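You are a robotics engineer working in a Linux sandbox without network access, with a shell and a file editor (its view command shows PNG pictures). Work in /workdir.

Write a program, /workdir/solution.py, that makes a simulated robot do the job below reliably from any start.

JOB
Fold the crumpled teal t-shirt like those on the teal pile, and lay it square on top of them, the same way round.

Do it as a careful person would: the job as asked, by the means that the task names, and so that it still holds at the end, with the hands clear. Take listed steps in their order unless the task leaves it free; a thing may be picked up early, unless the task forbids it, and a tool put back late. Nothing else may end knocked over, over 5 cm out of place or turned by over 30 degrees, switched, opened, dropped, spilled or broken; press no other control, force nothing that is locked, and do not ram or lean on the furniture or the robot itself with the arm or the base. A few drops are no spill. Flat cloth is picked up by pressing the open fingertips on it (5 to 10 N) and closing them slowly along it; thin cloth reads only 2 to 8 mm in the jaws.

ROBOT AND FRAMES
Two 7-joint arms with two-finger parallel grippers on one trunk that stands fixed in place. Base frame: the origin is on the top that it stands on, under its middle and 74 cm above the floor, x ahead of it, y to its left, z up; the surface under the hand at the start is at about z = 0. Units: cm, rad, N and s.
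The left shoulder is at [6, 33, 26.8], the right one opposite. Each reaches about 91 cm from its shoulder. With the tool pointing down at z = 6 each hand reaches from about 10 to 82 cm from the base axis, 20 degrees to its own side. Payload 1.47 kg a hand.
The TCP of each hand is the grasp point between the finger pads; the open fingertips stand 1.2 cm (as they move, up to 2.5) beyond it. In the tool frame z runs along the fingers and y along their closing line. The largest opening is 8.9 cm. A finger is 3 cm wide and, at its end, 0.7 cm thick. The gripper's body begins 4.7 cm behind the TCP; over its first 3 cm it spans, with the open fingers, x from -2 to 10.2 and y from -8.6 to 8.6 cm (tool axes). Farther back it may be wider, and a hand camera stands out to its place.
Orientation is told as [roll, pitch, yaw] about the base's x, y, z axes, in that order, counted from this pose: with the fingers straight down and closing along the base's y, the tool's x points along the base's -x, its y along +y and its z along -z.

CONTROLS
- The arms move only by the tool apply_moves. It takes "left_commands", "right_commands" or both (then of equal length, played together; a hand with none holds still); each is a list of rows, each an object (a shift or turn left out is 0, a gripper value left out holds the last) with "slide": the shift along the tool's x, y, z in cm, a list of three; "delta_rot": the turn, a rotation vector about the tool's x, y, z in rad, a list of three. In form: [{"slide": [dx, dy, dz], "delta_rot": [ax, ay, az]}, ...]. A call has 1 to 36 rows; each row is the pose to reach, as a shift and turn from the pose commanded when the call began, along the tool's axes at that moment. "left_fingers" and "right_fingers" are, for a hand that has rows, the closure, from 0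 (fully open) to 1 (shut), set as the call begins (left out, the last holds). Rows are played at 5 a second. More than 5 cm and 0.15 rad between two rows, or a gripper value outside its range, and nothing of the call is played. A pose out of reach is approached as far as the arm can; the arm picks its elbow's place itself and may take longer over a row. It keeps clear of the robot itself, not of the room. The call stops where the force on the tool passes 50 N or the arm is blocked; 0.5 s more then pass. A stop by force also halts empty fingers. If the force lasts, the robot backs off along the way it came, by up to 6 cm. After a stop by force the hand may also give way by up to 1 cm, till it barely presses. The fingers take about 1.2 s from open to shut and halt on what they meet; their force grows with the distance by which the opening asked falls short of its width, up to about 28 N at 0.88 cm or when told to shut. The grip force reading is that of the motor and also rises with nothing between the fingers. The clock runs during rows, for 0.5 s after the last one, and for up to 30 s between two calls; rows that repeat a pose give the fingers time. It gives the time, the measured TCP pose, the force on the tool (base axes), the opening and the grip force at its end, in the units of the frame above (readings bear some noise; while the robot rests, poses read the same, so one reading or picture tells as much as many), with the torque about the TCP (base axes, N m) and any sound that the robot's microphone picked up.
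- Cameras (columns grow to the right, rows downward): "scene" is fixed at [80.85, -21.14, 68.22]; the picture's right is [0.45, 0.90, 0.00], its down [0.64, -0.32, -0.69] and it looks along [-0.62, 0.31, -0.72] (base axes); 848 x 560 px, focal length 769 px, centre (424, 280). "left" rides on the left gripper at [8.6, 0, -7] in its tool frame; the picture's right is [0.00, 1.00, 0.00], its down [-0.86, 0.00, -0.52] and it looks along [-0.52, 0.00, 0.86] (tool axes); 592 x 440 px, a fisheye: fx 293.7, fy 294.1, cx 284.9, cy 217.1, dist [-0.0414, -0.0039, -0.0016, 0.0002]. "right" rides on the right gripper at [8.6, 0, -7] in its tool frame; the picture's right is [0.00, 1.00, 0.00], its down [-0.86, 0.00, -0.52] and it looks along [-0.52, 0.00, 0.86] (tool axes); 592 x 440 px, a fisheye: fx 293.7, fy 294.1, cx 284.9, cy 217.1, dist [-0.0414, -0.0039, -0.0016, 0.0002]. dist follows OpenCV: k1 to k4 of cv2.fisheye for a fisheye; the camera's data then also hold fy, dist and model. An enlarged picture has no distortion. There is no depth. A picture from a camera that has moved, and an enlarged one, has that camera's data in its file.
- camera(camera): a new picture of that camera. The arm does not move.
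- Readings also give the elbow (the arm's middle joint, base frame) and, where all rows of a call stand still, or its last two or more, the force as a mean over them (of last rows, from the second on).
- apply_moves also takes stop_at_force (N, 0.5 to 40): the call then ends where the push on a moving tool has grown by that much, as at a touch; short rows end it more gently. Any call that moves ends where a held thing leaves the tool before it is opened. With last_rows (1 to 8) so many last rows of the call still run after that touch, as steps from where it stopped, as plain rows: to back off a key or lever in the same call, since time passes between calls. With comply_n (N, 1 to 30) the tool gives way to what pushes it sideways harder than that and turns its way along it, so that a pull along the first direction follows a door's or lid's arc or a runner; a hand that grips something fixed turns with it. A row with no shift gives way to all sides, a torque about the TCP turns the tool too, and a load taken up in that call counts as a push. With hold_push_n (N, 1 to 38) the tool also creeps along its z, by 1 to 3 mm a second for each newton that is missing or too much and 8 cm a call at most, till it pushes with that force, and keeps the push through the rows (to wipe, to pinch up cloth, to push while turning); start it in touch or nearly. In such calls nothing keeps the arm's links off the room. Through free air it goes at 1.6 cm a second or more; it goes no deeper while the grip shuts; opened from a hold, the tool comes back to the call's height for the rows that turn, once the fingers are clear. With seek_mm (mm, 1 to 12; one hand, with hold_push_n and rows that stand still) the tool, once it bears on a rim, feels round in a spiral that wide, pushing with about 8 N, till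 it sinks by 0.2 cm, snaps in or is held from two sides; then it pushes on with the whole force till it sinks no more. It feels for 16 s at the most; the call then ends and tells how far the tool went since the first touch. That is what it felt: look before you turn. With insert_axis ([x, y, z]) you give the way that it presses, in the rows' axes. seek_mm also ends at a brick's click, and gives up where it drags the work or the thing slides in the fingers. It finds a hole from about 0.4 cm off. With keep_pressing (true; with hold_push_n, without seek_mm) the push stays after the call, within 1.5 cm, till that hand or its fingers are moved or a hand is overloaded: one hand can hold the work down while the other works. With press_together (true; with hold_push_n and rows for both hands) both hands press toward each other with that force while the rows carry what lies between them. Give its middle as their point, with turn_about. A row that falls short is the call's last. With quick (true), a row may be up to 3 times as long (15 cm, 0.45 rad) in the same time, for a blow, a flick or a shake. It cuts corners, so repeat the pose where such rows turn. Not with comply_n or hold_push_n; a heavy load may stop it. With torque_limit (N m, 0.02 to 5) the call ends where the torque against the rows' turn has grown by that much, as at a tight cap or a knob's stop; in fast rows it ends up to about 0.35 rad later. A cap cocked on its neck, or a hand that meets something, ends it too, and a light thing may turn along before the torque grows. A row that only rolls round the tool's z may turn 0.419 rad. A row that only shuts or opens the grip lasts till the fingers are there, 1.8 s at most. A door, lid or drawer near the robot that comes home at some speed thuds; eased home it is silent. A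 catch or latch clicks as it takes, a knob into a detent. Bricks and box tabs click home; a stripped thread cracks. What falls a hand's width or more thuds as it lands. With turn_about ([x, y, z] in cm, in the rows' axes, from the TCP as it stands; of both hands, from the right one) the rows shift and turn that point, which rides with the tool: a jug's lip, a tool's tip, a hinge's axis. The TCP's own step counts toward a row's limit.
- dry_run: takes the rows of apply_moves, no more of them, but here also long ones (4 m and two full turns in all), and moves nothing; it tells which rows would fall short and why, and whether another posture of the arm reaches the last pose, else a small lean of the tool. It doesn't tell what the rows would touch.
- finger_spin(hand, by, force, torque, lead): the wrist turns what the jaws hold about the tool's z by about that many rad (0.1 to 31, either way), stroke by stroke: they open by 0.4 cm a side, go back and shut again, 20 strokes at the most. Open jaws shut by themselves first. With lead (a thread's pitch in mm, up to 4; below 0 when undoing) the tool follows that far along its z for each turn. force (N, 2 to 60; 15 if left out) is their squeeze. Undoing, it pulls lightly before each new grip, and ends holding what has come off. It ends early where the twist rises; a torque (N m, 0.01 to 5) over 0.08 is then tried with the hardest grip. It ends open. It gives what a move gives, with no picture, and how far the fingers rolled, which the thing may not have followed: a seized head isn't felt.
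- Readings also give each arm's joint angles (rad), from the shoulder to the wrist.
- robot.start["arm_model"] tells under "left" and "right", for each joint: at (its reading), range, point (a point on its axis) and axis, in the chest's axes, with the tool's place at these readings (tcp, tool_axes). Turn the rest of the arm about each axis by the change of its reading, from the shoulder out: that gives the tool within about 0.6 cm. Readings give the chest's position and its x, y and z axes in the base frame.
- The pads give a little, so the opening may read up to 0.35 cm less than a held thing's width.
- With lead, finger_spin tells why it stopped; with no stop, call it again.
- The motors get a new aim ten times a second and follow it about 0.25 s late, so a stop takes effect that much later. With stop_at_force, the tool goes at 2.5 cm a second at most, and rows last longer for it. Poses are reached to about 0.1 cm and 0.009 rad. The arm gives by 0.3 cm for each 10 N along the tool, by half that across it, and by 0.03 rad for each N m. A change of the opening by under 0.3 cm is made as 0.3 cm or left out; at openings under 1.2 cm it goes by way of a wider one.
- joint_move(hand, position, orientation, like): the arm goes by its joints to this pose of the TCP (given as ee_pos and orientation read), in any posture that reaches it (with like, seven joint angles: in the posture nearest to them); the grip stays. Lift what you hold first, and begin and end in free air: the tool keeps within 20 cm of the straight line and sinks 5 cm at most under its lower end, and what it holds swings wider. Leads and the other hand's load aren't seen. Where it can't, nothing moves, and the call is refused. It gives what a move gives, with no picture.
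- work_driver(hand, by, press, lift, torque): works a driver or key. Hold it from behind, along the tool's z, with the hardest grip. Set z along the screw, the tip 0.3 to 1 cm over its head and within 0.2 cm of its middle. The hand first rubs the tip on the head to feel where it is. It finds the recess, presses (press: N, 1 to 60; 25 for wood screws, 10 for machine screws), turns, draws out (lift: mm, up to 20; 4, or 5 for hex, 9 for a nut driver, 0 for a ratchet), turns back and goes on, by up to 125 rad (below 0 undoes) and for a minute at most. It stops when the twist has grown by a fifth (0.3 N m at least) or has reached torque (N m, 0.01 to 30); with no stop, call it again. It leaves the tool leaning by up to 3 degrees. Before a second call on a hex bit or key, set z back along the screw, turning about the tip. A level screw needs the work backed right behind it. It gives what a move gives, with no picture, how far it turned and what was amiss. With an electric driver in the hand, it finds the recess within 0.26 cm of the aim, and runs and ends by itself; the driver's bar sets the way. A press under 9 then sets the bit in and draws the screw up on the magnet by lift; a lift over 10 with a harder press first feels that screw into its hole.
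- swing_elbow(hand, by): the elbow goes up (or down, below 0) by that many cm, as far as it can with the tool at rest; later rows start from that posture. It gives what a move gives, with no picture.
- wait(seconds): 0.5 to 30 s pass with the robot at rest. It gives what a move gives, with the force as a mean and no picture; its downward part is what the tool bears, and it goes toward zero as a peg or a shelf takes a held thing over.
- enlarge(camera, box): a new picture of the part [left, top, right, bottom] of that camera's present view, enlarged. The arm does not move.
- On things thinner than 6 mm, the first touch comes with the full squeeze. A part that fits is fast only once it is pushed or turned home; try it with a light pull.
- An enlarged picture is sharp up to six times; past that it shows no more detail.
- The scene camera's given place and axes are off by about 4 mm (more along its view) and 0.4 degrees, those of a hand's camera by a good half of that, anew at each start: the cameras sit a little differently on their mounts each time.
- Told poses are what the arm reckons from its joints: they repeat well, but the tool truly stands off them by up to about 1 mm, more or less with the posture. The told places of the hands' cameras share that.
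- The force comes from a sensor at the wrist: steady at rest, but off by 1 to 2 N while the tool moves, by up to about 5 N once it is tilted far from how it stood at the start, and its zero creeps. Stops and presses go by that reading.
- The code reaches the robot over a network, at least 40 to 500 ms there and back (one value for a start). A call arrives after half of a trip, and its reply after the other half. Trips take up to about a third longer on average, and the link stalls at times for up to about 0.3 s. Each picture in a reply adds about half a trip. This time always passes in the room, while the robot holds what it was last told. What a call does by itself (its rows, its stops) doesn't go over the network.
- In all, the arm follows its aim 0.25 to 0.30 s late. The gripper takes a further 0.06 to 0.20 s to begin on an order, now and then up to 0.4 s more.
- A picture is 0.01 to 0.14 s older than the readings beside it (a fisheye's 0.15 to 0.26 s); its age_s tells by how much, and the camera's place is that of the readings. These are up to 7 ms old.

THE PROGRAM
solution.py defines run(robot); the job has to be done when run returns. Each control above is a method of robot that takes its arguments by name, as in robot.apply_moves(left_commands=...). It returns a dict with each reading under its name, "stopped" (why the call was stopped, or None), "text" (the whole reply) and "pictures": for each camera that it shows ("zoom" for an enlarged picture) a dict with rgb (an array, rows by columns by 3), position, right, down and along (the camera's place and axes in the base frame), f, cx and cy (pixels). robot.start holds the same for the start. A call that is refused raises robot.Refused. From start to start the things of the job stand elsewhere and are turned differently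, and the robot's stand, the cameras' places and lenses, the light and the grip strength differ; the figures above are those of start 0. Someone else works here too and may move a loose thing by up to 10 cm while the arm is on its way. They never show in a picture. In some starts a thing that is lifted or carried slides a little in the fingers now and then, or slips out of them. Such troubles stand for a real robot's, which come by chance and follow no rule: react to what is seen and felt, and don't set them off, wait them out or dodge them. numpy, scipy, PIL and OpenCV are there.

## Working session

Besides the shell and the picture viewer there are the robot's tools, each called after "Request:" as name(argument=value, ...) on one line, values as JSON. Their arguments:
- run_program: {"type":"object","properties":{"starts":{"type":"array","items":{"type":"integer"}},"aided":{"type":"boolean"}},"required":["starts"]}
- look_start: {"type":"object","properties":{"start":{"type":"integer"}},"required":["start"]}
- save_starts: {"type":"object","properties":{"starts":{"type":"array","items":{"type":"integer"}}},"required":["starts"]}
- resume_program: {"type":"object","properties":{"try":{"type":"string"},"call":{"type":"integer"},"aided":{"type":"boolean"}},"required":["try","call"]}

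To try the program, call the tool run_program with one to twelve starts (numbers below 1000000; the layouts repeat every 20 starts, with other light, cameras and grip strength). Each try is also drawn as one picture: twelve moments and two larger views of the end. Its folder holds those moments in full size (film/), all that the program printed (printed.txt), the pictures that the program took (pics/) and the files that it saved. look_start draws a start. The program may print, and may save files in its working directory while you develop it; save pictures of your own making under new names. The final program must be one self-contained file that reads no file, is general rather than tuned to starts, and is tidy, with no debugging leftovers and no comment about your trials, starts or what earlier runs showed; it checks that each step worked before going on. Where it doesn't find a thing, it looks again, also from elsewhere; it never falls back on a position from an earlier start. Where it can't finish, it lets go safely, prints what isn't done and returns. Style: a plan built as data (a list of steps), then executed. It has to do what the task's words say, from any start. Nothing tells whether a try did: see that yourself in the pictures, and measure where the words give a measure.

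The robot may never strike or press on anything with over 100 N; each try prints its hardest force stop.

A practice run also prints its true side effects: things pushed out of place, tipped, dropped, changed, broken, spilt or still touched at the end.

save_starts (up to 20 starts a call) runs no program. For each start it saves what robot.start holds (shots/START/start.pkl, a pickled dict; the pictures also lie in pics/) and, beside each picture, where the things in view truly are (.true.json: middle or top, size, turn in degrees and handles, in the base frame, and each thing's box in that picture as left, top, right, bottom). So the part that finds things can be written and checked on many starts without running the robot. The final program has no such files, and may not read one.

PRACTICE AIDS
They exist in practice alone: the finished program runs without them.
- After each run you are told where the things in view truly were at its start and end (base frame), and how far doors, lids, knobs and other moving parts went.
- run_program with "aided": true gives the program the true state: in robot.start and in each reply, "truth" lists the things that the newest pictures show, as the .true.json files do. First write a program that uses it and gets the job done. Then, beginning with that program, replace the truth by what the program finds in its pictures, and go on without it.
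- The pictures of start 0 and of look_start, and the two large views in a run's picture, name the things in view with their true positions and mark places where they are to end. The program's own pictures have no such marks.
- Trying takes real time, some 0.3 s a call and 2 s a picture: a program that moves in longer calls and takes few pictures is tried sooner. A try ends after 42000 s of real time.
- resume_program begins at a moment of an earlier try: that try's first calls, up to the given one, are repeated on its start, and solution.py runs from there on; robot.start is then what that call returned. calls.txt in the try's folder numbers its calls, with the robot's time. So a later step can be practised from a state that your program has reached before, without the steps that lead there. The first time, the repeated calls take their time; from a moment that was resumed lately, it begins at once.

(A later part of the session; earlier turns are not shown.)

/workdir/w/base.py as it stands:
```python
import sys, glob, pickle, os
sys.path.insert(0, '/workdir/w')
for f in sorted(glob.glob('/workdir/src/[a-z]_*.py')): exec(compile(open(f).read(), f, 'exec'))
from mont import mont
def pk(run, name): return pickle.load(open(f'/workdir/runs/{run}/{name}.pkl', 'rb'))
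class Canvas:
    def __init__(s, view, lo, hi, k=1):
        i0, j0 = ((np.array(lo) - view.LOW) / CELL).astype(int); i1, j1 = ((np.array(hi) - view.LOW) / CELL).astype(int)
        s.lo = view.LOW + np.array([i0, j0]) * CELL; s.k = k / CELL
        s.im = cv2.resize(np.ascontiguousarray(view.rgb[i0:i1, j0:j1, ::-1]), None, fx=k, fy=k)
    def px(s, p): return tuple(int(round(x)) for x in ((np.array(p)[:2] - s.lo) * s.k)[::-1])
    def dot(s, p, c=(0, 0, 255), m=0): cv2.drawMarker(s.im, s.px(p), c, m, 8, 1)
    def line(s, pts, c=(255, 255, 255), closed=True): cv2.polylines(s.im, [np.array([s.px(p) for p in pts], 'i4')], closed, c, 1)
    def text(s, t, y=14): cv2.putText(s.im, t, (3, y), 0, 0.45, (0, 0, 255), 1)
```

```bash
cd /workdir; cat src/d_see.py src/e_read.py; cat w/lg.py w/fin.py w/lk.py
```

```text
# ------------------------------------------------------------------ pictures
CELL = 0.2                                     # cm per cell of a top view


def project(pic, points):
    """Pixel places of base-frame points; those out of view land far outside."""
    d = np.asarray(points, float) - pic["position"]
    x, y, z = d @ pic["right"], d @ pic["down"], d @ pic["along"]
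    if pic.get("model") == "fisheye":
        r = np.hypot(x, y) + 1e-9
        angle = np.arctan2(r, z)
        scale, hidden = angle * np.polyval([*pic["dist"][::-1], 1], angle ** 2) / r, angle > 0.95
    else:
        scale, hidden = 1 / np.maximum(z, 1), z < 1
    u = pic["cx"] + pic["f"] * x * scale
    v = pic["cy"] + pic.get("fy", pic["f"]) * y * scale
    return np.where(hidden, -1e4, u).astype("f4"), np.where(hidden, -1e4, v).astype("f4")


def free_of_hand(pic):
    """The part of a hand camera's picture that its own open gripper leaves free."""
    v, u = np.indices(pic["rgb"].shape[:2])
    across, down = abs(u - pic["cx"]) / pic["f"], (v - pic["cy"]) / pic["f"]
    finger = (across > 0.28) & (down > 0.1 + np.maximum(across - 0.55, 0) * 1.7)
    return ~finger & (down < 0.52)


def cells(low, high, size):
    return np.dstack(np.meshgrid(np.arange(low[0], high[0], size), np.arange(low[1], high[1], size), indexing="ij"))


def at_height(xy, z):
    return np.concatenate([xy, np.full_like(xy[..., :1], z)], -1)


def colours(rgb):
    """Where a picture is teal, where it has the print's yellow, and its brightness."""
    r, g, b = np.moveaxis(np.log(cv2.GaussianBlur(rgb.astype("f4"), (0, 0), 0.7) + 6), 2, 0)
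    return (g - r > 0.38) & (b - r > 0.22), np.minimum(r, g) - b > 0.7, g


class TopView:
    """Pictures laid on a level plane, each place taken from the camera most nearly above it."""
    LOW, HIGH = np.array([-20.0, -85.0]), np.array([115.0, 90.0])

    def __init__(self, pics, z):
        self.xy = cells(self.LOW, self.HIGH, CELL)
        slant = np.full(self.xy.shape[:2], np.inf)
        self.rgb = np.zeros(slant.shape + (3,), "u1")
        for pic in pics:
            u, v = project(pic, at_height(self.xy, z))
            off = np.linalg.norm(self.xy - pic["position"][:2], axis=2) / (pic["position"][2] - z)
            better = (cv2.remap(free_of_hand(pic).astype("u1"), u, v, cv2.INTER_NEAREST) > 0) & (off < slant)
            slant[better] = off[better]
            self.rgb[better] = cv2.remap(pic["rgb"], u, v, cv2.INTER_CUBIC, borderMode=cv2.BORDER_REPLICATE)[better]
        self.seen = np.isfinite(slant)
        self.teal, self.yellow, _ = colours(self.rgb)

    def blobs(self, pile=None):
        """The teal things in view, largest first, leaving out the pile if it is given."""
        teal = self.teal & ~pile.covers(self.xy, 2.5) if pile else self.teal
        near_teal = cv2.morphologyEx(teal.astype("u1"), cv2.MORPH_CLOSE, disc(4)) > 0
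        cloth = teal | (near_teal & cv2.dilate(self.yellow.astype("u1"), disc(0.8)).astype(bool))
        cloth = cv2.morphologyEx(cloth.astype("u1"), cv2.MORPH_OPEN, disc(0.2))
        cloth = cv2.morphologyEx(cloth, cv2.MORPH_CLOSE, disc(0.6))
        contours, _ = cv2.findContours(cloth, cv2.RETR_EXTERNAL, cv2.CHAIN_APPROX_NONE)
        found = [Blob(self, contour) for contour in contours if cv2.contourArea(contour) * CELL ** 2 > 120]
        return sorted(found, key=lambda blob: -blob.area)

    def label(self, near, forward):
        """The frame of the oblong print near a place, with u across it."""
        yellow = self.yellow & (np.linalg.norm(self.xy - near, axis=2) < 15)
        points = self.xy[cv2.morphologyEx(yellow.astype("u1"), cv2.MORPH_CLOSE, disc(1)) > 0]
        if len(points) * CELL ** 2 < 20:
            raise Trouble("the print does not show")
        across = np.linalg.eigh(np.cov(points.T))[1][:, 0]
        return Frame(points.mean(0), across * np.sign(across @ forward))


def disc(radius):
    return cv2.getStructuringElement(cv2.MORPH_ELLIPSE, (2 * round(radius / CELL) + 1,) * 2)


class Blob:
    """One teal thing in a top view."""

    def __init__(self, view, contour):
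        self.contour = contour
        self.mask = cv2.drawContours(np.zeros(view.seen.shape, "u1"), [contour], 0, 1, cv2.FILLED)
        self.outline = view.LOW + contour[:, 0, ::-1] * CELL
        self.points = view.xy[self.mask > 0]
        self.core = view.xy[cv2.erode(self.mask, disc(1.8)) > 0]
        self.print = view.xy[(self.mask > 0) & view.yellow]
        self.middle = self.points.mean(0)
        self.area = len(self.points) * CELL ** 2
        self.print_area = len(self.print) * CELL ** 2
        self.whole = view.seen[cv2.dilate(self.mask, disc(0.6)) > 0].all()
        self.box = cv2.boxPoints(cv2.minAreaRect(self.outline.astype("f4"))).astype(float)
        self.fill = self.area / np.prod(np.linalg.norm(self.box[1:3] - self.box[:2], axis=1))

    def still_in(self, pic):
        """Whether a new picture shows no bare table where this lay."""
        teal, yellow, bright = colours(pic["rgb"])
        if not teal.any():
            return False
        bare = ~teal & ~yellow & (bright > np.median(bright[teal]))
        bare = cv2.erode(bare.astype("u1"), np.ones((5, 5))) & free_of_hand(pic)
        u, v = project(pic, at_height(self.core, 0.5))
        close = np.linalg.norm(self.core - pic["position"][:2], axis=1) < 22
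        return CELL ** 2 * (close & (map_coordinates(bare, [v, u], order=0) > 0)).sum() < 15

    def notches(self):
        """The outline's bays, deepest first, as (depth, shore from rim to rim, index of the bottom)."""
        hull = np.sort(cv2.convexHull(self.contour, returnPoints=False)[:, 0])
        bays = []
        for i, j in zip(hull, np.roll(hull, -1)):
            shore = np.roll(self.outline, -i, 0)[:(j - i) % len(self.outline) + 1]
            if np.linalg.norm(shore[-1] - shore[0]) > 1:
                depth = abs((shore - shore[0]) @ left_of(unit(shore[-1] - shore[0])))
                bays.append((depth.max(), shore, depth.argmax()))
        return sorted(bays, key=lambda bay: -bay[0])


def relief(pics, middle, half, blur):
    """Heights around a place from the parallax between pictures: (places, heights)."""
    size, levels = 0.125, np.arange(-1, 13, 0.2)
    xy = cells(middle - half, middle + half, size)

    def smooth(image, cm):
        return cv2.GaussianBlur(image, (0, 0), cm / size)

    greys = [cv2.GaussianBlur(np.log(pic["rgb"].astype("f4").sum(2) + 20), (0, 0), 1) for pic in pics]
    match = []
    for z in levels:
        laid = [cv2.remap(grey, *project(pic, at_height(xy, z)), cv2.INTER_LINEAR) for pic, grey in zip(pics, greys)]
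        laid = [image - smooth(image, 0.5) for image in laid]
        laid = [image / np.sqrt(smooth(image ** 2, 0.5) + 1e-5) for image in laid]
        match.append(smooth(sum(a * b for i, a in enumerate(laid) for b in laid[:i]), blur))
    return xy, cv2.medianBlur(levels[np.argmax(match, 0)].astype("f4"), 5)


# ------------------------------------------------------------------ shapes
@dataclass
class Pile:
    frame: Frame                               # at its middle; u runs from the collar to the fold
    length: float
    width: float
    top: float
    label: Frame = None                        # the print on top

    @classmethod
    def of(cls, blob, top):
        short, long = sorted(np.diff(blob.box[:3], axis=0), key=np.linalg.norm)
        middle = blob.box.mean(0)
        u = unit(long) * np.sign((blob.middle - middle) @ long)        # the collar's end is the emptier one
        return cls(Frame(middle, u), np.linalg.norm(long), np.linalg.norm(short), top)

    def covers(self, xy, margin):
        return (abs(self.frame.local(xy)) < np.array([self.length, self.width]) / 2 + margin).all(-1)


class Heap:
    """The crumpled shirt: its axis from the collar's end, the hem corner, and roughly the cuff."""

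    def __init__(self, blob):
        depth, shore, bottom = blob.notches()[0]
        if depth < 2.5 or not blob.print_area:
            raise Trouble("no hem corner shows on the heap")
        axis = np.linalg.eigh(np.cov(blob.points.T))[1][:, 1]
        self.axis = axis * np.sign((blob.middle - blob.print.mean(0)) @ axis)
        if shore[0] @ self.axis > shore[-1] @ self.axis:
            shore, bottom = shore[::-1], len(shore) - 1 - bottom
        across = left_of(self.axis)
        self.inward = across * np.sign((blob.middle - shore[bottom]) @ across)
        tongue = shore[bottom:]
        tip = tongue[np.argmax(tongue @ (-self.axis - 0.7 * self.inward))]
        self.hem = tip + 0.7 * self.axis
        self.cuff = self.hem - 0.9 * self.axis + 10.6 * self.inward


def sleeve_crest(pics, near):
    """The steep edge of the sleeve that lies on the heap: (place, uphill direction, height)."""
    xy, heights = relief(pics, near, 6, 0.35)
    size = xy[1, 0, 0] - xy[0, 0, 0]
    slope = np.dstack(np.gradient(cv2.GaussianBlur(heights, (0, 0), 0.5 / size)))
    uphill = unit(slope[np.linalg.norm(xy - near, axis=2) < 2.5].mean(0))
    steps = np.arange(-3, 4, 0.1)
    band = near + steps[:, None, None] * uphill + np.linspace(-1.5, 1.5, 7)[:, None] * left_of(uphill)
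    profile = np.median(map_coordinates(heights, np.moveaxis((band - xy[0, 0]) / size, 2, 0), order=1), 1)
    rise = profile[10:] - profile[:-10]
    foot = np.argmax(rise[:-10])
    if rise[foot] < 1:
        raise Trouble("no sleeve shows on the heap")
    return near + steps[foot + 5] * uphill, uphill, profile[foot:foot + 20].max()


class Flat:
    """The edges of the spread or folded shirt, in a frame that runs along its far side."""

    def __init__(self, blob, bench):
        self.blob = blob
        self.set_frame(bench)
        along = np.arange(self.end + 4, self.top - 7)
        if len(along) < 8:
            raise Trouble("the shirt is bunched up")
        slope, offset = np.polyfit(along, [self.sides(b)[1] for b in along], 1)
        self.set_frame(Frame(bench.place(offset + slope * self.top, self.top), unit(bench.u - slope * bench.v)))
        self.length = self.top - self.end

    def set_frame(self, frame):
        self.frame, self.points = frame, frame.local(self.blob.points)
        self.end, self.top = np.percentile(self.points[:, 1], 1), self.points[:, 1].max()

    def sides(self, b):
        across = self.points[abs(self.points[:, 1] - b) < 0.5, 0]
        return across.min(), across.max()

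    def ends(self, a):
        along = self.points[abs(self.points[:, 0] - a) < 0.5, 1]
        return along.min(), along.max()

    def sticking_out(self, side):
        """A place to pinch what sticks out beyond the near side in the collar's half, or None."""
        out = self.points[(self.points[:, 0] < side - 1.2) & (self.points[:, 1] > self.top - 33)]
        if len(out) * CELL ** 2 < 3:
            return None
        tip = out[:, 0].min()
        return np.array([tip + 0.8, np.median(out[out[:, 0] < tip + 2.5, 1])])

    def collar(self):
        """Where across the frame the dip of the neck lies, or None."""
        for depth, shore, _ in self.blob.notches():
            rims = self.frame.local(shore[[0, -1]])
            if depth > 1 and rims[:, 1].min() > self.top - 4 and 10 < np.ptp(rims[:, 0]) < 20:
                return rims[:, 0].mean()
        return None


import sys,re
for l in open(sys.argv[1]+'/log.txt'):
    l=re.sub(r' j[-\d.,]+ e[-\d,]+','',l.rstrip()) if len(sys.argv)<3 else l.rstrip()
    print(l.replace(' apply','').replace('Frame(origin=array','').replace('array','')[:210])
"""fin.py runs...: final pile, ortho-rectified by its own relief, pile box (true centre) and +-2.5 box; prints edges"""
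exec(open('/workdir/w/base.py').read())
from vis import load
import re
ims=[]
for r in sys.argv[1:]:
    log=open(f'{r}/log.txt').read()
    if '\nend ' not in log: print(r,'no end'); continue
    ps=pickle.load(open(sorted(glob.glob(f'{r}/pile*.pkl'))[-1],'rb')) if glob.glob(f'{r}/pile*.pkl') else [load(f) for f in sorted(glob.glob(f'{r}/pics/*_left.png'))[-2:]]
    t=re.findall(r'TRUTH.* neck (\[.*?\]) open \S+ top (\S+) pile \((\[.*?\]), (\S+)\)',log)
    if t: neck,top,c,yaw=map(eval,t[-1]); c=np.array(c[:2]); a=np.radians(yaw-90)
    else:
        m=re.findall(r'\npile .*?origin=array\((\[.*?\])\), u=array\((\[.*?\])\)','\n'+log)[0]; c,u=np.array(eval(m[0])),eval(m[1]); a=heading(u); neck=None; top=0
    F=Frame(c,np.array([np.cos(a),np.sin(a)]))
    g=cells((-23,-19),(23,19),0.125); xy=c+g[...,:1]*F.u+g[...,1:]*F.v
    hxy,h=relief(ps,c,24,0.8)
    H=map_coordinates(h,np.moveaxis((xy-hxy[0,0])/0.125,2,0),order=0,mode='nearest')
    Z=np.interp(g[...,0],[-17,-10,0,17],[4.6,5.5,5.8,6.0])
    w=np.clip((g[...,0]+3)/6,0,1)[...,None]
    L=[cv2.remap(p['rgb'],*project(p,np.dstack([xy,Z])),cv2.INTER_CUBIC) for p in ps]
    im=np.where(g[...,:1]<0,L[0],L[-1]); teal,yel,_=colours(im)
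    m=cv2.morphologyEx((teal|yel).astype('u1'),cv2.MORPH_CLOSE,np.ones((7,7)))>0; m=cv2.morphologyEx(m.astype('u1'),cv2.MORPH_OPEN,np.ones((3,3)))>0
    p=g[m]; lo,hi=p.min(0),p.max(0); core=cv2.erode(m.astype('u1'),np.ones((49,49)))>0
    print(r[5:],'u %.1f..%.1f (%.1f) v %.1f..%.1f (%.1f) fill %.2f'%(lo[0],hi[0],hi[0]-lo[0],lo[1],hi[1],hi[1]-lo[1],m.sum()*0.125**2/np.prod(hi-lo)),'h',np.percentile(H[core],[10,50,90]).round(1),'top',top,'neck',neck and F.local(np.array(neck[:2])).round(1))
    im=np.ascontiguousarray(np.clip(im*(np.array([65,145,130])/np.median(im[teal],0)),0,255).astype('u1')[...,::-1])
    for e,col in ((0,(255,255,255)),(2.5,(0,0,255))):
        cv2.rectangle(im,(int((19-14-e)*8),int((23-17.2-e)*8)),(int((19+14+e)*8),int((23+17.8+e)*8)),col,1)
    cv2.putText(im,r[5:],(4,14),0,0.5,(0,0,255),1); ims.append(im)
mont(ims,'/workdir/w/o.jpg',6,368)
"""lk.py K[,K] runs...: top view of the K-th saved look"""
exec(open('/workdir/w/base.py').read())
from vis import grid
ims=[]; lo,hi=(8,-58),(70,32)
for r in sys.argv[2:]:
    fs=sorted(glob.glob(f'{r}/look*.pkl'))
    for k in sys.argv[1].split(','):
        try: ps=pickle.load(open(fs[int(k)],'rb'))
        except IndexError: continue
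        for p in ps:
            tl=colours(p['rgb'])[0]
            if tl.sum()>500: p['rgb']=np.clip(p['rgb']*(np.array([65,145,130])/np.median(p['rgb'][tl],0)),0,255).astype('u1')
        c=Canvas(TopView(ps,0.6),lo,hi); c.im=grid(c.im,(lo[0],hi[0]),(lo[1],hi[1]),5); c.text(os.path.basename(r)+' '+k,30); ims.append(c.im)
mont(ims,'/workdir/w/o.jpg',(6 if len(ims)>12 else 4) if len(ims)>4 else 2,(215 if len(ims)>12 else 280) if len(ims)>4 else 450)
```

```bash
cd /workdir; ls runs | grep 031; for s in 104 111; do echo == $s; grep -n "== lift_packet" -A40 runs/031_start$s/log.txt | cut -c1-520; done
```

```text
031_start100
031_start101
031_start102
031_start103
031_start104
031_start106
031_start107
031_start108
031_start111
031_start112
031_start118
031_start119
== 104
95:== lift_packet
96-#107 t=152 apply 44.3,24.8,38.0 o0.00,0.36,1.57 F-0.1,-0.4,0.0 w8.89 g0 j-0.1,-0.3,0.1,2.0,0.4,1.5,-1.6 e2,32,56 | 60.3,-28.1,38.0 o-0.01,0.35,-1.53 F-0.2,-0.2,0.2 w8.89 g0 j0.7,0.5,-1.2,1.2,0.8,1.8,-1.9 e21,-26,52
97-#108 t=155 apply 42.4,59.6,38.2 o0.00,0.35,1.57 F0.0,-0.3,0.0 w8.89 g0 j-0.4,0.1,-0.4,1.4,0.3,1.8,-2.4 e13,38,55 | 60.3,-28.1,38.0 o-0.00,0.35,-1.53 F-0.3,-0.4,0.3 w8.89 g0 j0.7,0.5,-1.2,1.2,0.8,1.8,-1.9 e21,-26,52
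98-#110 t=156 apply 51.7,59.0,38.0 o-0.00,0.35,1.57 F-0.4,-0.4,0.1 w8.89 g0 j-0.4,0.4,-0.4,1.1,0.4,1.9,-2.3 e20,41,52 | 60.3,-28.1,38.0 o-0.00,0.35,-1.53 F-0.3,-0.3,0.5 w8.89 g0 j0.7,0.5,-1.2,1.2,0.8,1.8,-1.9 e21,-26,52
99-places {'left': array([35.15, 18.77]), 'right': array([56.62, 17.67])}
100-#112 t=160 apply 41.1,18.9,26.5 o0.00,-0.01,2.41 F-0.2,-0.3,0.1 w8.02 g0 j-0.0,-0.3,0.4,2.3,0.1,1.2,-0.5 e1,31,56 | 60.8,7.5,26.5 o0.01,0.12,-2.38 F-0.5,-0.3,0.0 w8.02 g0 j1.1,1.0,-1.2,0.9,0.9,1.5,-0.4 e21,-12,42
101-#113 t=163 apply 35.2,18.8,7.0 o0.13,0.00,-3.10 F-0.2,-0.4,0.0 w8.02 g0 j-0.0,-0.2,0.5,2.8,0.4,0.5,0.1 e4,31,56 | 56.4,17.9,7.3 o0.13,0.22,-3.10 F-0.8,-0.7,0.3 w8.02 g0 j1.3,1.3,-1.2,0.9,0.9,1.3,0.5 e18,-6,32
102-#116 t=167 apply 35.1,19.0,2.2 o0.13,0.00,-3.10 F0.9,-0.9,2.1 w8.02 g0 j-0.0,-0.0,0.5,2.8,0.4,0.3,0.1 e10,31,56 | 56.3,17.8,2.4 o0.13,0.22,-3.10 F0.2,-0.5,2.9 w8.06 g0 j1.3,1.4,-1.1,0.9,0.9,1.2,0.5 e18,-6,30
103-#117 t=170 apply 35.5,15.4,3.2 o0.13,-0.00,-3.10 F0.1,-0.1,9.6 w0.84 g22 j0.0,-0.0,0.5,2.8,0.3,0.3,0.2 e11,30,56 | 56.5,14.4,3.5 o0.13,0.23,-3.10 F-0.3,-0.9,6.7 w0.99 g20 j1.4,1.3,-1.2,1.1,1.0,1.2,0.4 e15,-5,32
104-#118 t=171 apply 35.3,13.0,9.9 o0.03,-0.00,-3.10 F0.6,-0.2,0.0 w0.76 g21 j0.0,-0.2,0.6,2.6,0.2,0.7,0.5 e4,30,56 | 56.8,13.1,11.9 o-0.00,0.00,-3.10 F-1.1,-0.9,-0.7 w0.91 g19 j1.2,1.2,-1.1,1.0,1.0,1.5,0.3 e20,-8,36 left hand out of reach, approached as far as the arm can: row 3 (row 3: the arm would meet the other arm; short by 2.3 cm and 0.035 rad)
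105-#119 t=172 apply 35.3,12.6,11.5 o0.01,0.00,-3.10 F0.3,-0.3,-0.2 w0.76 g21 j0.0,-0.2,0.6,2.6,0.2,0.7,0.5 e3,30,56 | 56.8,13.2,12.5 o0.00,-0.01,-3.10 F-0.7,-0.6,-0.4 w0.91 g19 j1.2,1.2,-1.1,0.9,1.0,1.5,0.3 e20,-9,36 left hand out of reach, approached as far as the arm can: row 1 (row 1: the arm would meet the other arm; short by 1.1 cm and 0.017 rad)
106-#120 t=173 apply 35.4,12.3,12.0 o0.01,0.00,-3.10 F0.7,-0.4,0.1 w0.76 g21 j0.0,-0.2,0.6,2.6,0.2,0.7,0.5 e3,30,56 | 56.9,12.2,14.3 o0.00,-0.01,-3.10 F-0.9,-0.5,-0.9 w0.91 g19 j1.2,1.1,-1.1,1.0,1.0,1.5,0.3 e20,-9,37 left hand out of reach, approached as far as the arm can: row 1 (row 1: the arm would meet the other arm; short by 1.9 cm and 0.0 rad)
107-#121 t=174 apply 35.4,12.1,12.5 o0.01,0.00,-3.10 F0.7,-0.6,0.0 w0.76 g21 j0.1,-0.2,0.6,2.6,0.2,0.8,0.5 e3,30,56 | 56.8,11.3,16.0 o-0.00,0.00,-3.10 F-1.2,0.0,-0.9 w0.91 g19 j1.2,1.1,-1.2,1.0,1.0,1.5,0.3 e19,-9,38 left hand out of reach, approached as far as the arm can: row 1 (row 1: the arm would meet the other arm; short by 3.9 cm and 0.017 rad)
108-TROUBLE a pose is out of reach
== 111
96:== lift_packet
97-#107 t=168 apply 42.6,22.3,38.0 o0.01,0.35,1.57 F-0.2,0.0,0.5 w8.89 g0 j0.7,-0.4,-0.5,2.0,0.1,1.4,-1.3 e2,40,55 | 60.5,-28.4,37.9 o0.00,0.35,-1.51 F0.7,0.1,-0.2 w8.84 g0 j0.6,0.4,-0.9,1.3,0.7,1.7,-1.9 e20,-28,52
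98-#108 t=170 apply 37.4,54.3,38.0 o-0.00,0.35,1.56 F0.3,0.2,1.0 w8.89 g0 j0.6,-0.4,-1.1,1.8,-0.1,1.7,-2.0 e1,43,54 | 60.5,-28.4,37.9 o0.00,0.35,-1.51 F0.7,-0.1,-0.5 w8.84 g0 j0.6,0.4,-0.9,1.3,0.7,1.7,-1.9 e20,-28,52
99-#110 t=172 apply 47.4,54.4,38.0 o-0.00,0.35,1.57 F-0.3,-0.2,0.3 w8.89 g0 j1.4,-0.4,-1.8,1.4,-0.0,1.7,-1.9 e10,45,54 | 60.5,-28.4,37.9 o0.00,0.35,-1.51 F0.6,-0.1,-0.4 w8.84 g0 j0.6,0.4,-0.9,1.3,0.7,1.7,-1.9 e20,-28,52
100-places {'left': array([33.29, 17.92]), 'right': array([54.77, 17.28])}
101-#112 t=175 apply 39.3,17.9,26.5 o-0.00,0.00,2.43 F-0.3,0.2,0.5 w8.01 g0 j0.6,-0.4,-0.2,2.3,-0.1,1.2,-0.2 e1,37,56 | 59.1,7.2,26.6 o0.01,0.06,-2.38 F0.2,-0.5,0.5 w7.96 g0 j1.1,0.9,-0.9,0.9,0.6,1.5,-0.4 e21,-14,44
102-#113 t=177 apply 33.2,18.2,7.1 o0.13,-0.01,-3.09 F0.1,0.1,0.5 w8.01 g0 j0.6,-0.3,-0.1,2.9,0.2,0.5,0.3 e4,35,56 | 54.5,17.5,7.2 o0.13,0.14,-3.08 F-0.8,0.0,0.2 w7.96 g0 j1.3,1.2,-0.9,0.9,0.7,1.3,0.5 e18,-7,34
103-#116 t=181 apply 33.4,18.0,2.2 o0.13,0.01,-3.09 F-0.7,0.4,3.5 w8.03 g1 j0.6,-0.0,-0.1,2.9,0.4,0.3,0.2 e10,31,56 | 54.5,17.5,2.4 o0.13,0.14,-3.09 F-0.9,-0.3,2.2 w7.96 g0 j1.3,1.3,-0.9,0.9,0.7,1.2,0.6 e18,-6,32
104-#117 t=183 apply 33.6,14.6,3.1 o0.14,0.00,-3.08 F1.1,-0.2,4.5 w0.79 g17 j0.7,-0.0,-0.1,2.8,0.3,0.3,0.3 e10,31,56 | 54.8,14.0,3.5 o0.14,0.14,-3.08 F-1.9,-0.5,6.5 w0.84 g23 j1.4,1.2,-1.0,1.2,0.8,1.2,0.4 e16,-6,35
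105-#118 t=184 apply 33.5,12.0,11.0 o0.01,-0.00,-3.08 F0.4,-0.1,0.4 w0.73 g16 j0.7,-0.2,-0.0,2.7,0.0,0.7,0.7 e5,34,56 | 54.9,12.8,12.0 o0.00,-0.01,-3.09 F-0.4,0.3,-0.4 w0.77 g22 j1.2,1.0,-0.9,1.1,0.8,1.3,0.4 e19,-9,39 left hand out of reach, approached as far as the arm can: row 3 (row 3: the arm would meet the other arm; short by 1.4 cm and 0.017 rad)
106-#119 t=186 apply 33.7,10.4,14.1 o0.00,-0.00,-3.08 F0.1,-0.1,0.1 w0.73 g15 j0.7,-0.3,-0.0,2.6,-0.0,0.8,0.7 e4,34,56 | 55.2,10.7,16.1 o-0.00,0.00,-3.09 F-0.5,-0.1,-0.4 w0.77 g21 j1.3,1.0,-1.0,1.2,0.8,1.4,0.3 e18,-10,42 left hand out of reach, approached as far as the arm can: row 2 (row 2: the arm would meet the other arm; short by 2.1 cm and 0.0 rad)
107-#120 t=187 apply 33.7,9.7,15.5 o0.00,-0.00,-3.08 F0.3,0.5,0.2 w0.73 g15 j0.7,-0.3,-0.0,2.5,0.0,0.9,0.8 e4,35,56 | 55.2,9.6,17.8 o-0.00,0.00,-3.09 F-0.2,-0.2,-0.6 w0.77 g21 j1.3,0.9,-1.0,1.2,0.7,1.4,0.3 e18,-11,42 left hand out of reach, approached as far as the arm can: row 1 (row 1: the arm would meet the other arm; short by 1.5 cm and 0.0 rad)
108-#121 t=188 apply 33.7,9.4,16.1 o0.00,-0.00,-3.08 F0.2,0.4,0.5 w0.73 g16 j0.7,-0.3,-0.0,2.5,0.0,0.9,0.8 e4,35,57 | 55.3,8.8,19.5 o0.00,0.01,-3.08 F-0.2,0.2,-0.3 w0.77 g22 j1.3,0.9,-1.0,1.2,0.7,1.4,0.3 e17,-11,43 left hand out of reach, approached as far as the arm can: row 1 (row 1: the arm would meet the other arm; short by 3.8 cm and 0.0 rad)
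109-TROUBLE a pose is out of reach
```

```bash
cd /workdir; for s in 108 112; do echo == $s; grep -n "== lift_packet" -A40 runs/031_start$s/log.txt | tail -n 12 | cut -c1-560; done; for s in 100; do echo == $s; grep -n "== lift_packet" -A40 runs/031_start$s/log.txt | tail -n 19 | cut -c1-400; done
```

```text
== 108
102-#114 t=186 apply 33.5,18.6,7.1 o0.13,-0.00,-3.11 F0.5,-0.4,0.5 w7.95 g0 j0.5,-0.3,-0.1,2.8,0.2,0.5,0.3 e4,35,56 | 54.6,18.0,7.3 o0.13,0.18,-3.12 F0.8,1.2,-0.8 w8.01 g0 j1.3,1.2,-0.8,0.9,0.6,1.2,0.6 e18,-7,35
103-#117 t=190 apply 33.6,18.5,2.1 o0.13,-0.00,-3.12 F0.5,-0.3,2.4 w8.01 g1 j0.6,-0.0,-0.1,2.9,0.4,0.3,0.1 e10,31,56 | 54.6,18.0,2.4 o0.13,0.18,-3.11 F0.6,0.9,0.2 w8.01 g1 j1.3,1.3,-0.8,0.9,0.6,1.2,0.6 e19,-7,32
104-#118 t=193 apply 33.7,14.9,3.2 o0.13,0.01,-3.12 F1.2,-1.2,6.6 w0.81 g20 j0.7,-0.0,-0.1,2.8,0.3,0.3,0.3 e9,31,56 | 54.8,14.6,3.5 o0.13,0.18,-3.12 F-0.5,0.8,5.8 w0.96 g27 j1.3,1.1,-0.8,1.2,0.6,1.1,0.6 e17,-7,36
105-#119 t=195 apply 33.6,7.0,21.6 o-0.01,-0.00,-3.12 F1.3,-0.4,-0.1 w0.72 g18 j0.7,-0.3,0.1,2.4,0.0,1.1,0.8 e3,34,56 | 55.2,6.8,22.5 o0.00,-0.01,-3.12 F-1.1,0.3,-0.8 w0.84 g24 j1.2,0.8,-0.9,1.2,0.6,1.4,0.4 e18,-13,46 left hand out of reach, approached as far as the arm can: row 6 (row 6: the arm would meet the other arm; short by 1.1 cm and 0.0 rad)
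106-#120 t=197 apply 33.8,5.2,25.0 o-0.00,0.00,-3.11 F1.1,-0.4,-0.2 w0.72 g18 j0.7,-0.3,0.1,2.3,0.0,1.2,0.8 e3,34,56 | 55.3,4.9,26.5 o0.00,-0.01,-3.11 F-0.5,0.5,-0.5 w0.84 g25 j1.2,0.7,-0.9,1.2,0.5,1.5,0.3 e18,-14,47 left hand out of reach, approached as far as the arm can: row 2 (row 2: the arm would meet the other arm; short by 1.7 cm and 0.0 rad)
107-#121 t=201 apply 42.0,58.0,40.3 o-0.20,-0.00,1.57 F0.4,-1.6,-0.1 w0.72 g17 j0.7,-0.6,-1.0,1.8,-0.4,1.5,-1.8 e-2,45,53 | 41.1,35.5,39.8 o-0.49,-0.51,1.65 F-0.1,1.1,-1.1 w0.84 g23 j1.7,0.9,-1.2,0.9,0.8,1.0,2.5 e8,-9,44
108-   TRUTH  [[42.1, 39.0, 40.8], [41.8, 55.8, 40.1], [39.4, 42.5, 28.3], [42.7, 52.6, 29.0]] neck [43.7, 46.9, 39.4] open 0.07 top 42.6 pile ([42.0, 49.9, 2.9], 91.0)
109-== lay_down_packet
110-#123 t=205 apply 58.1,60.9,35.9 o-0.40,0.00,1.57 F0.1,-2.2,0.0 w0.72 g17 j1.4,-0.5,-1.7,1.6,-0.4,1.1,-1.8 e9,47,53 | 57.2,38.2,34.2 o-1.25,-0.80,1.95 F0.5,0.4,-1.9 w0.81 g23 j1.4,1.4,-1.3,0.8,1.0,0.2,2.7 e15,-5,32
111-#124 t=210 apply 29.9,61.0,10.0 o-0.51,0.00,1.57 F1.1,-0.9,0.3 w0.72 g17 j0.2,-0.8,-1.5,2.8,-0.8,0.4,-2.1 e-13,42,48 | 30.6,39.3,10.5 o-0.54,-0.19,1.58 F1.1,1.1,-1.3 w0.81 g23 j1.7,1.1,-0.7,1.0,0.1,0.9,3.0 e6,-5,36 left hand out of reach, approached as far as the arm can: row 18 (row 18: the arm would meet the other arm; short by 1.7 cm and 0.052 rad) right hand out of reach, approached as far as the arm can: row 18 (row 18: the arm would meet the other arm; short by 2.7 cm and 0.07 rad)
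112-#125 t=211 apply 29.9,61.0,10.0 o-0.51,0.00,1.57 F1.2,-0.8,0.4 w0.72 g16 j0.2,-0.8,-1.5,2.8,-0.8,0.4,-2.1 e-13,42,48 | 30.6,39.3,10.5 o-0.54,-0.19,1.58 F1.2,1.1,-1.3 w0.81 g23 j1.7,1.1,-0.7,1.0,0.1,0.9,3.0 e6,-5,36 left hand out of reach, approached as far as the arm can: row 1 (row 1: the arm would meet the other arm; short by 1.0 cm and 0.017 rad) right hand out of reach, approached as far as the arm can: row 1 (row 1: the arm would meet the other arm; short by 2.0 cm and 0.052 rad) stops so far: 1 stopped in row 1 (left hand): the arm was blocked 
113-TROUBLE a move was stopped: stopped in row 1 (left hand): the arm was blocked (arm near the other arm); the commanded pose is now the measured one
== 112
101-#113 t=181 apply 33.2,18.8,2.1 o0.13,0.00,-3.11 F0.2,0.1,1.0 w8.0 g0 j0.1,-0.1,0.4,2.9,0.5,0.3,0.1 e9,31,56 | 54.4,18.4,2.3 o0.13,0.18,-3.11 F-0.9,0.2,0.9 w8.0 g0 j1.2,1.2,-0.8,0.9,0.6,1.1,0.7 e19,-7,33
102-#114 t=184 apply 33.5,15.2,3.0 o0.13,0.00,-3.10 F0.9,-1.0,3.6 w0.84 g26 j0.1,-0.0,0.4,2.8,0.4,0.3,0.2 e9,30,56 | 54.7,14.8,3.5 o0.13,0.19,-3.10 F-0.9,-1.4,5.6 w0.92 g28 j1.3,1.1,-0.8,1.2,0.6,1.1,0.6 e17,-7,36
103-#115 t=186 apply 33.6,7.3,21.6 o0.00,-0.01,-3.10 F0.6,0.0,-0.8 w0.84 g27 j0.1,-0.4,0.6,2.4,0.2,1.1,0.6 e-0,31,56 | 55.0,7.4,22.5 o0.00,-0.01,-3.10 F-1.0,-0.5,-1.3 w0.84 g26 j1.2,0.8,-0.9,1.2,0.6,1.4,0.4 e18,-13,46 left hand out of reach, approached as far as the arm can: row 6 (row 6: the arm would meet the other arm; short by 1.3 cm and 0.0 rad)
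104-#116 t=187 apply 33.7,5.4,24.9 o-0.00,-0.01,-3.10 F0.8,0.1,-0.7 w0.84 g27 j0.1,-0.3,0.6,2.3,0.2,1.2,0.6 e0,31,56 | 55.2,5.2,26.6 o-0.00,0.00,-3.10 F-1.0,-0.6,-1.3 w0.84 g26 j1.2,0.7,-0.9,1.2,0.5,1.5,0.4 e18,-15,47 left hand out of reach, approached as far as the arm can: row 2 (row 2: the arm would meet the other arm; short by 1.9 cm and 0.0 rad)
105-#117 t=192 apply 36.8,52.6,40.5 o-0.21,-0.00,1.57 F0.1,-0.3,-0.9 w0.8 g26 j0.1,-0.6,-0.5,2.0,-0.2,1.4,-1.9 e-6,37,54 | 36.3,30.6,40.1 o-0.36,-0.32,1.60 F-1.2,0.1,-1.6 w0.76 g25 j1.8,0.8,-1.2,1.0,0.7,1.3,2.5 e7,-10,46
106-   TRUTH  [[36.1, 34.0, 41.6], [36.9, 47.8, 42.3], [33.7, 37.9, 26.4], [38.2, 45.5, 26.3]] neck [37.5, 41.4, 40.6] open 0.08 top 42.8 pile ([37.0, 44.9, 2.9], 91.0)
107-== lay_down_packet
108-#119 t=195 apply 54.8,55.8,35.7 o-0.40,0.00,1.57 F-0.1,-0.6,-0.7 w0.8 g26 j0.3,-0.1,-0.7,1.9,0.1,1.0,-2.1 e8,36,56 | 54.1,33.3,35.0 o-0.78,-0.47,1.67 F-0.2,0.6,-1.7 w0.76 g24 j1.5,1.1,-1.2,0.9,0.8,0.7,2.4 e12,-7,39
109-#120 t=201 apply 26.4,55.8,11.1 o-0.42,0.02,1.57 F0.0,0.0,-0.4 w0.8 g25 j0.1,-1.8,-1.4,2.8,-1.4,1.5,-1.7 e-21,42,20 | 27.2,34.3,11.6 o-0.43,-0.00,1.57 F-0.4,0.0,-0.9 w0.76 g23 j1.7,1.0,-0.6,1.1,0.1,1.1,2.9 e5,-6,39 left hand out of reach, approached as far as the arm can: row 16 (row 16: the arm would meet the other arm; short by 0.9 cm and 0.017 rad) right hand out of reach, approached as far as the arm can: row 16 (row 16: the arm would meet the other arm; short by 1.9 cm and 0.052 rad)
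110-#121 t=202 apply 26.4,55.8,11.1 o-0.43,0.02,1.57 F0.3,0.0,-0.5 w0.8 g25 j0.1,-1.8,-1.4,2.8,-1.4,1.5,-1.7 e-21,42,20 | 27.2,34.3,11.6 o-0.43,-0.00,1.57 F-0.1,-0.2,-0.7 w0.76 g24 j1.7,1.0,-0.6,1.1,0.1,1.1,2.9 e5,-6,39 left hand out of reach, approached as far as the arm can: row 1 (row 1: the arm would meet the other arm; short by 0.9 cm and 0.017 rad) right hand out of reach, approached as far as the arm can: row 1 (row 1: the arm would meet the other arm; short by 1.9 cm and 0.052 rad)
111-#122 t=203 apply 26.4,55.8,11.1 o-0.43,0.02,1.57 F0.3,0.1,-0.5 w0.8 g26 j0.1,-1.8,-1.4,2.8,-1.4,1.5,-1.7 e-21,42,20 | 27.2,34.3,11.6 o-0.43,-0.00,1.57 F0.1,-0.1,-0.6 w0.76 g24 j1.7,1.0,-0.6,1.1,0.1,1.1,2.9 e5,-6,39 left hand out of reach, approached as far as the arm can: row 1 (row 1: the arm would meet the other arm; short by 1.0 cm and 0.017 rad) right hand out of reach, approached as far as the arm can: row 1 (row 1: the arm would meet the other arm; short by 1.3 cm and 0.035 rad) stops so far: 1 stopped in row 1 (left hand): the arm was blocked 
112-TROUBLE a move was stopped: stopped in row 1 (left hand): the arm was blocked (arm near the other arm); the commanded pose is now the measured one
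== 100
99-#109 t=173 apply 31.9,18.1,7.1 o0.13,0.00,3.13 F-0.4,-0.2,0.0 w7.95 g0 j0.5,-0.3,-0.0,2.9,0.2,0.5,0.3 e3,35,56 | 53.1,18.1,7.2 o0.13,0.14,3.13 F0.0,0.2,-0.5 w7.99 g0 j1.3,1.2,-0.8,0.9,0.6,1.3,0.7 e18,-7,35
100-#112 t=176 apply 32.0,17.9,2.2 o0.13,0.00,3.13 F-0.7,0.0,3.2 w7.99 g1 j0.6,-0.1,-0.0,2.9,0.4,0.3,0.1 e9,32,56 | 53.1,18.2,2.3 o0.12,0.14,3.13 F-0.4,0.2,0.9 w7.99 g1 j1.3,1.2,-0.8,1.0,0.6,1.2,0.7 e18,-7,33
101-#113 t=179 apply 31.9,14.4,3.3 o0.14,0.01,3.13 F-0.1,-0.1,9.8 w0.89 g24 j0.6,-0.1,0.0,2.8,0.4,0.3,0.3 e8,31,56 | 53.1,14.6,3.4 o0.13,0.14,3.13 F-0.8,0.1,4.8 w0.73 g22 j1.3,1.1,-0.8,1.2,0.6,1.1,0.6 e16,-7,36
102-#114 t=184 apply 46.8,52.4,40.2 o-0.19,-0.01,1.57 F-0.3,-0.3,-0.3 w0.76 g22 j0.6,-0.4,-0.8,1.8,-0.2,1.4,-1.8 e2,40,55 | 46.0,30.5,39.7 o-0.47,-0.40,1.63 F0.0,-0.9,-0.7 w0.69 g22 j1.6,0.9,-1.2,0.9,0.8,1.1,2.4 e11,-9,44
103-   TRUTH  [[46.4, 33.1, 39.9], [44.7, 49.8, 38.3], [44.0, 42.7, 20.8], [47.9, 44.3, 28.5]] neck [47.9, 41.5, 40.1] open 0.07 top 40.9 pile ([47.0, 45.0, 2.9], 91.0)
104-== lay_down_packet
105-#116 t=188 apply 64.8,55.5,35.7 o-0.40,0.00,1.57 F-0.6,-0.5,-0.4 w0.76 g22 j0.4,0.4,-1.0,1.5,0.6,1.1,-2.3 e20,32,53 | 63.8,32.9,34.0 o-1.27,-0.71,1.91 F0.7,-1.6,-2.3 w0.69 g21 j1.4,1.3,-1.2,0.8,1.0,0.2,2.5 e17,-6,32
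106-#117 t=193 apply 33.6,55.6,8.7 o-0.55,0.00,1.57 F0.2,-0.4,0.2 w0.76 g21 j0.3,-0.5,-1.4,2.9,-0.4,0.1,-2.3 e-6,42,52 | 33.5,34.0,8.8 o-0.55,0.00,1.57 F0.5,0.1,-0.4 w0.69 g22 j1.8,1.2,-1.0,1.1,0.4,1.0,2.7 e3,-4,34
107-#118 t=196 apply 33.6,55.6,8.7 o-0.55,0.00,1.57 F-0.3,-0.4,0.1 w4.49 g0 j0.3,-0.5,-1.4,2.9,-0.4,0.1,-2.3 e-6,42,52 | 33.5,34.1,8.7 o-0.55,0.00,1.57 F0.1,-0.2,-0.2 w4.49 g0 j1.8,1.2,-1.0,1.1,0.4,1.0,2.7 e3,-4,34
108-#119 t=198 apply 31.4,55.6,20.2 o-0.55,0.00,1.57 F-0.4,-0.2,-0.2 w4.49 g0 j0.2,-1.4,-1.1,2.8,-1.0,1.0,-1.7 e-21,43,34 | 31.4,34.1,20.1 o-0.55,0.00,1.57 F-0.2,0.3,-0.5 w4.49 g0 j1.8,1.1,-1.0,1.0,0.4,1.2,2.7 e3,-6,38
109-#121 t=200 apply 31.5,55.6,20.2 o-0.55,0.00,1.57 F-0.2,0.0,0.0 w4.49 g0 j0.2,-1.4,-1.1,2.8,-1.0,1.0,-1.7 e-21,43,34 | 31.4,34.0,25.1 o-0.55,0.00,1.57 F0.0,0.2,-0.5 w4.49 g0 j1.8,1.0,-1.0,0.8,0.3,1.3,2.7 e5,-6,39
110-#122 t=204 joint 31.5,55.6,20.2 o-0.55,0.00,1.57 F-0.5,-0.1,0.0 w4.49 g0 j0.2,-1.4,-1.1,2.8,-1.0,1.0,-1.7 e-21,43,34 | 25.4,18.4,32.0 o-0.00,0.00,-1.57 F-0.3,-0.3,-0.1 w4.49 g0 j1.1,0.2,0.1,1.5,-0.0,1.4,-0.3 e11,-22,54
111-#123 t=205 apply 31.4,55.6,25.0 o-0.55,0.00,1.57 F-0.6,-0.3,-0.1 w4.49 g0 j0.2,-1.4,-1.0,2.7,-0.9,1.1,-1.7 e-21,44,35 | 25.5,18.4,32.0 o-0.00,0.00,-1.57 F-0.1,-0.1,0.0 w4.49 g0 j1.1,0.3,0.1,1.5,-0.0,1.4,-0.3 e11,-22,54
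112-#124 t=208 joint 32.2,56.2,32.0 o0.00,0.00,1.57 F-0.6,0.3,-0.2 w4.49 g0 j0.3,-0.7,-0.8,2.2,-0.5,1.5,-1.8 e-8,41,52 | 25.5,18.4,32.0 o-0.00,0.00,-1.57 F-0.1,-0.4,-0.1 w4.49 g0 j1.1,0.2,0.1,1.5,-0.0,1.4,-0.3 e11,-22,54
113-#125 t=209 apply 42.1,54.6,38.1 o-0.01,0.35,1.56 F-0.8,0.1,0.2 w8.88 g0 j0.9,-0.2,-1.4,1.6,0.1,1.7,-2.1 e7,40,56 | 25.5,18.4,32.0 o-0.00,0.00,-1.57 F0.1,-0.2,-0.2 w4.49 g0 j1.1,0.2,0.1,1.5,-0.0,1.4,-0.3 e11,-22,54
114-#127 t=212 joint 42.0,54.6,31.9 o0.00,0.00,1.57 F-0.3,-0.1,0.2 w8.88 g0 j0.4,-0.3,-0.8,2.0,-0.2,1.4,-1.9 e3,38,56 | 25.5,18.4,32.0 o-0.00,0.00,-1.57 F0.0,-0.5,-0.1 w4.49 g0 j1.1,0.2,0.1,1.5,-0.0,1.4,-0.3 e11,-22,54
115-#128 t=214 apply 52.2,54.6,38.1 o0.00,0.35,1.57 F-0.4,-0.5,0.4 w8.88 g0 j0.1,0.4,-1.0,1.2,0.6,1.9,-2.3 e21,36,52 | 25.5,18.4,32.0 o-0.00,0.00,-1.57 F0.2,-0.2,-0.3 w4.49 g0 j1.1,0.2,0.1,1.5,-0.0,1.4,-0.3 e11,-22,54
116-end Pile(frame=Frame(origin=array([46.8, 44.3]), u=array([1., 0.])), length=33.599998474121094, width=29.0, top=7.4, label=Frame(origin=array([46.84, 44.27]), u=array([ 1.  , -0.04])))
117-   TRUTH  [[30.4, 35.6, 4.6], [32.1, 51.4, 4.5], [50.4, 45.5, 4.4], [46.3, 41.6, 4.4]] neck [30.8, 45.1, 4.1] open 0.29 top 8.5 pile ([47.0, 45.0, 2.9], 91.0)
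```

```bash
cd /workdir; python3 w/fin.py runs/031_start100 runs/031_start102; cp w/o.jpg w/o1.jpg; python3 w/lk.py 4,5 runs/031_start1{00,02,03,04,06,08,11,12,18,19}
```

```text
031_start100 u -17.6..17.0 (34.6) v -15.9..14.1 (30.0) fill 0.94 h [6.2 7.  7.6] top 8.5 neck [-16.2   0.4]
031_start102 u -17.2..17.2 (34.5) v -14.0..15.9 (29.9) fill 0.92 h [5.6 6.4 7. ] top 8.6 neck [-15.4  -0.1]
```

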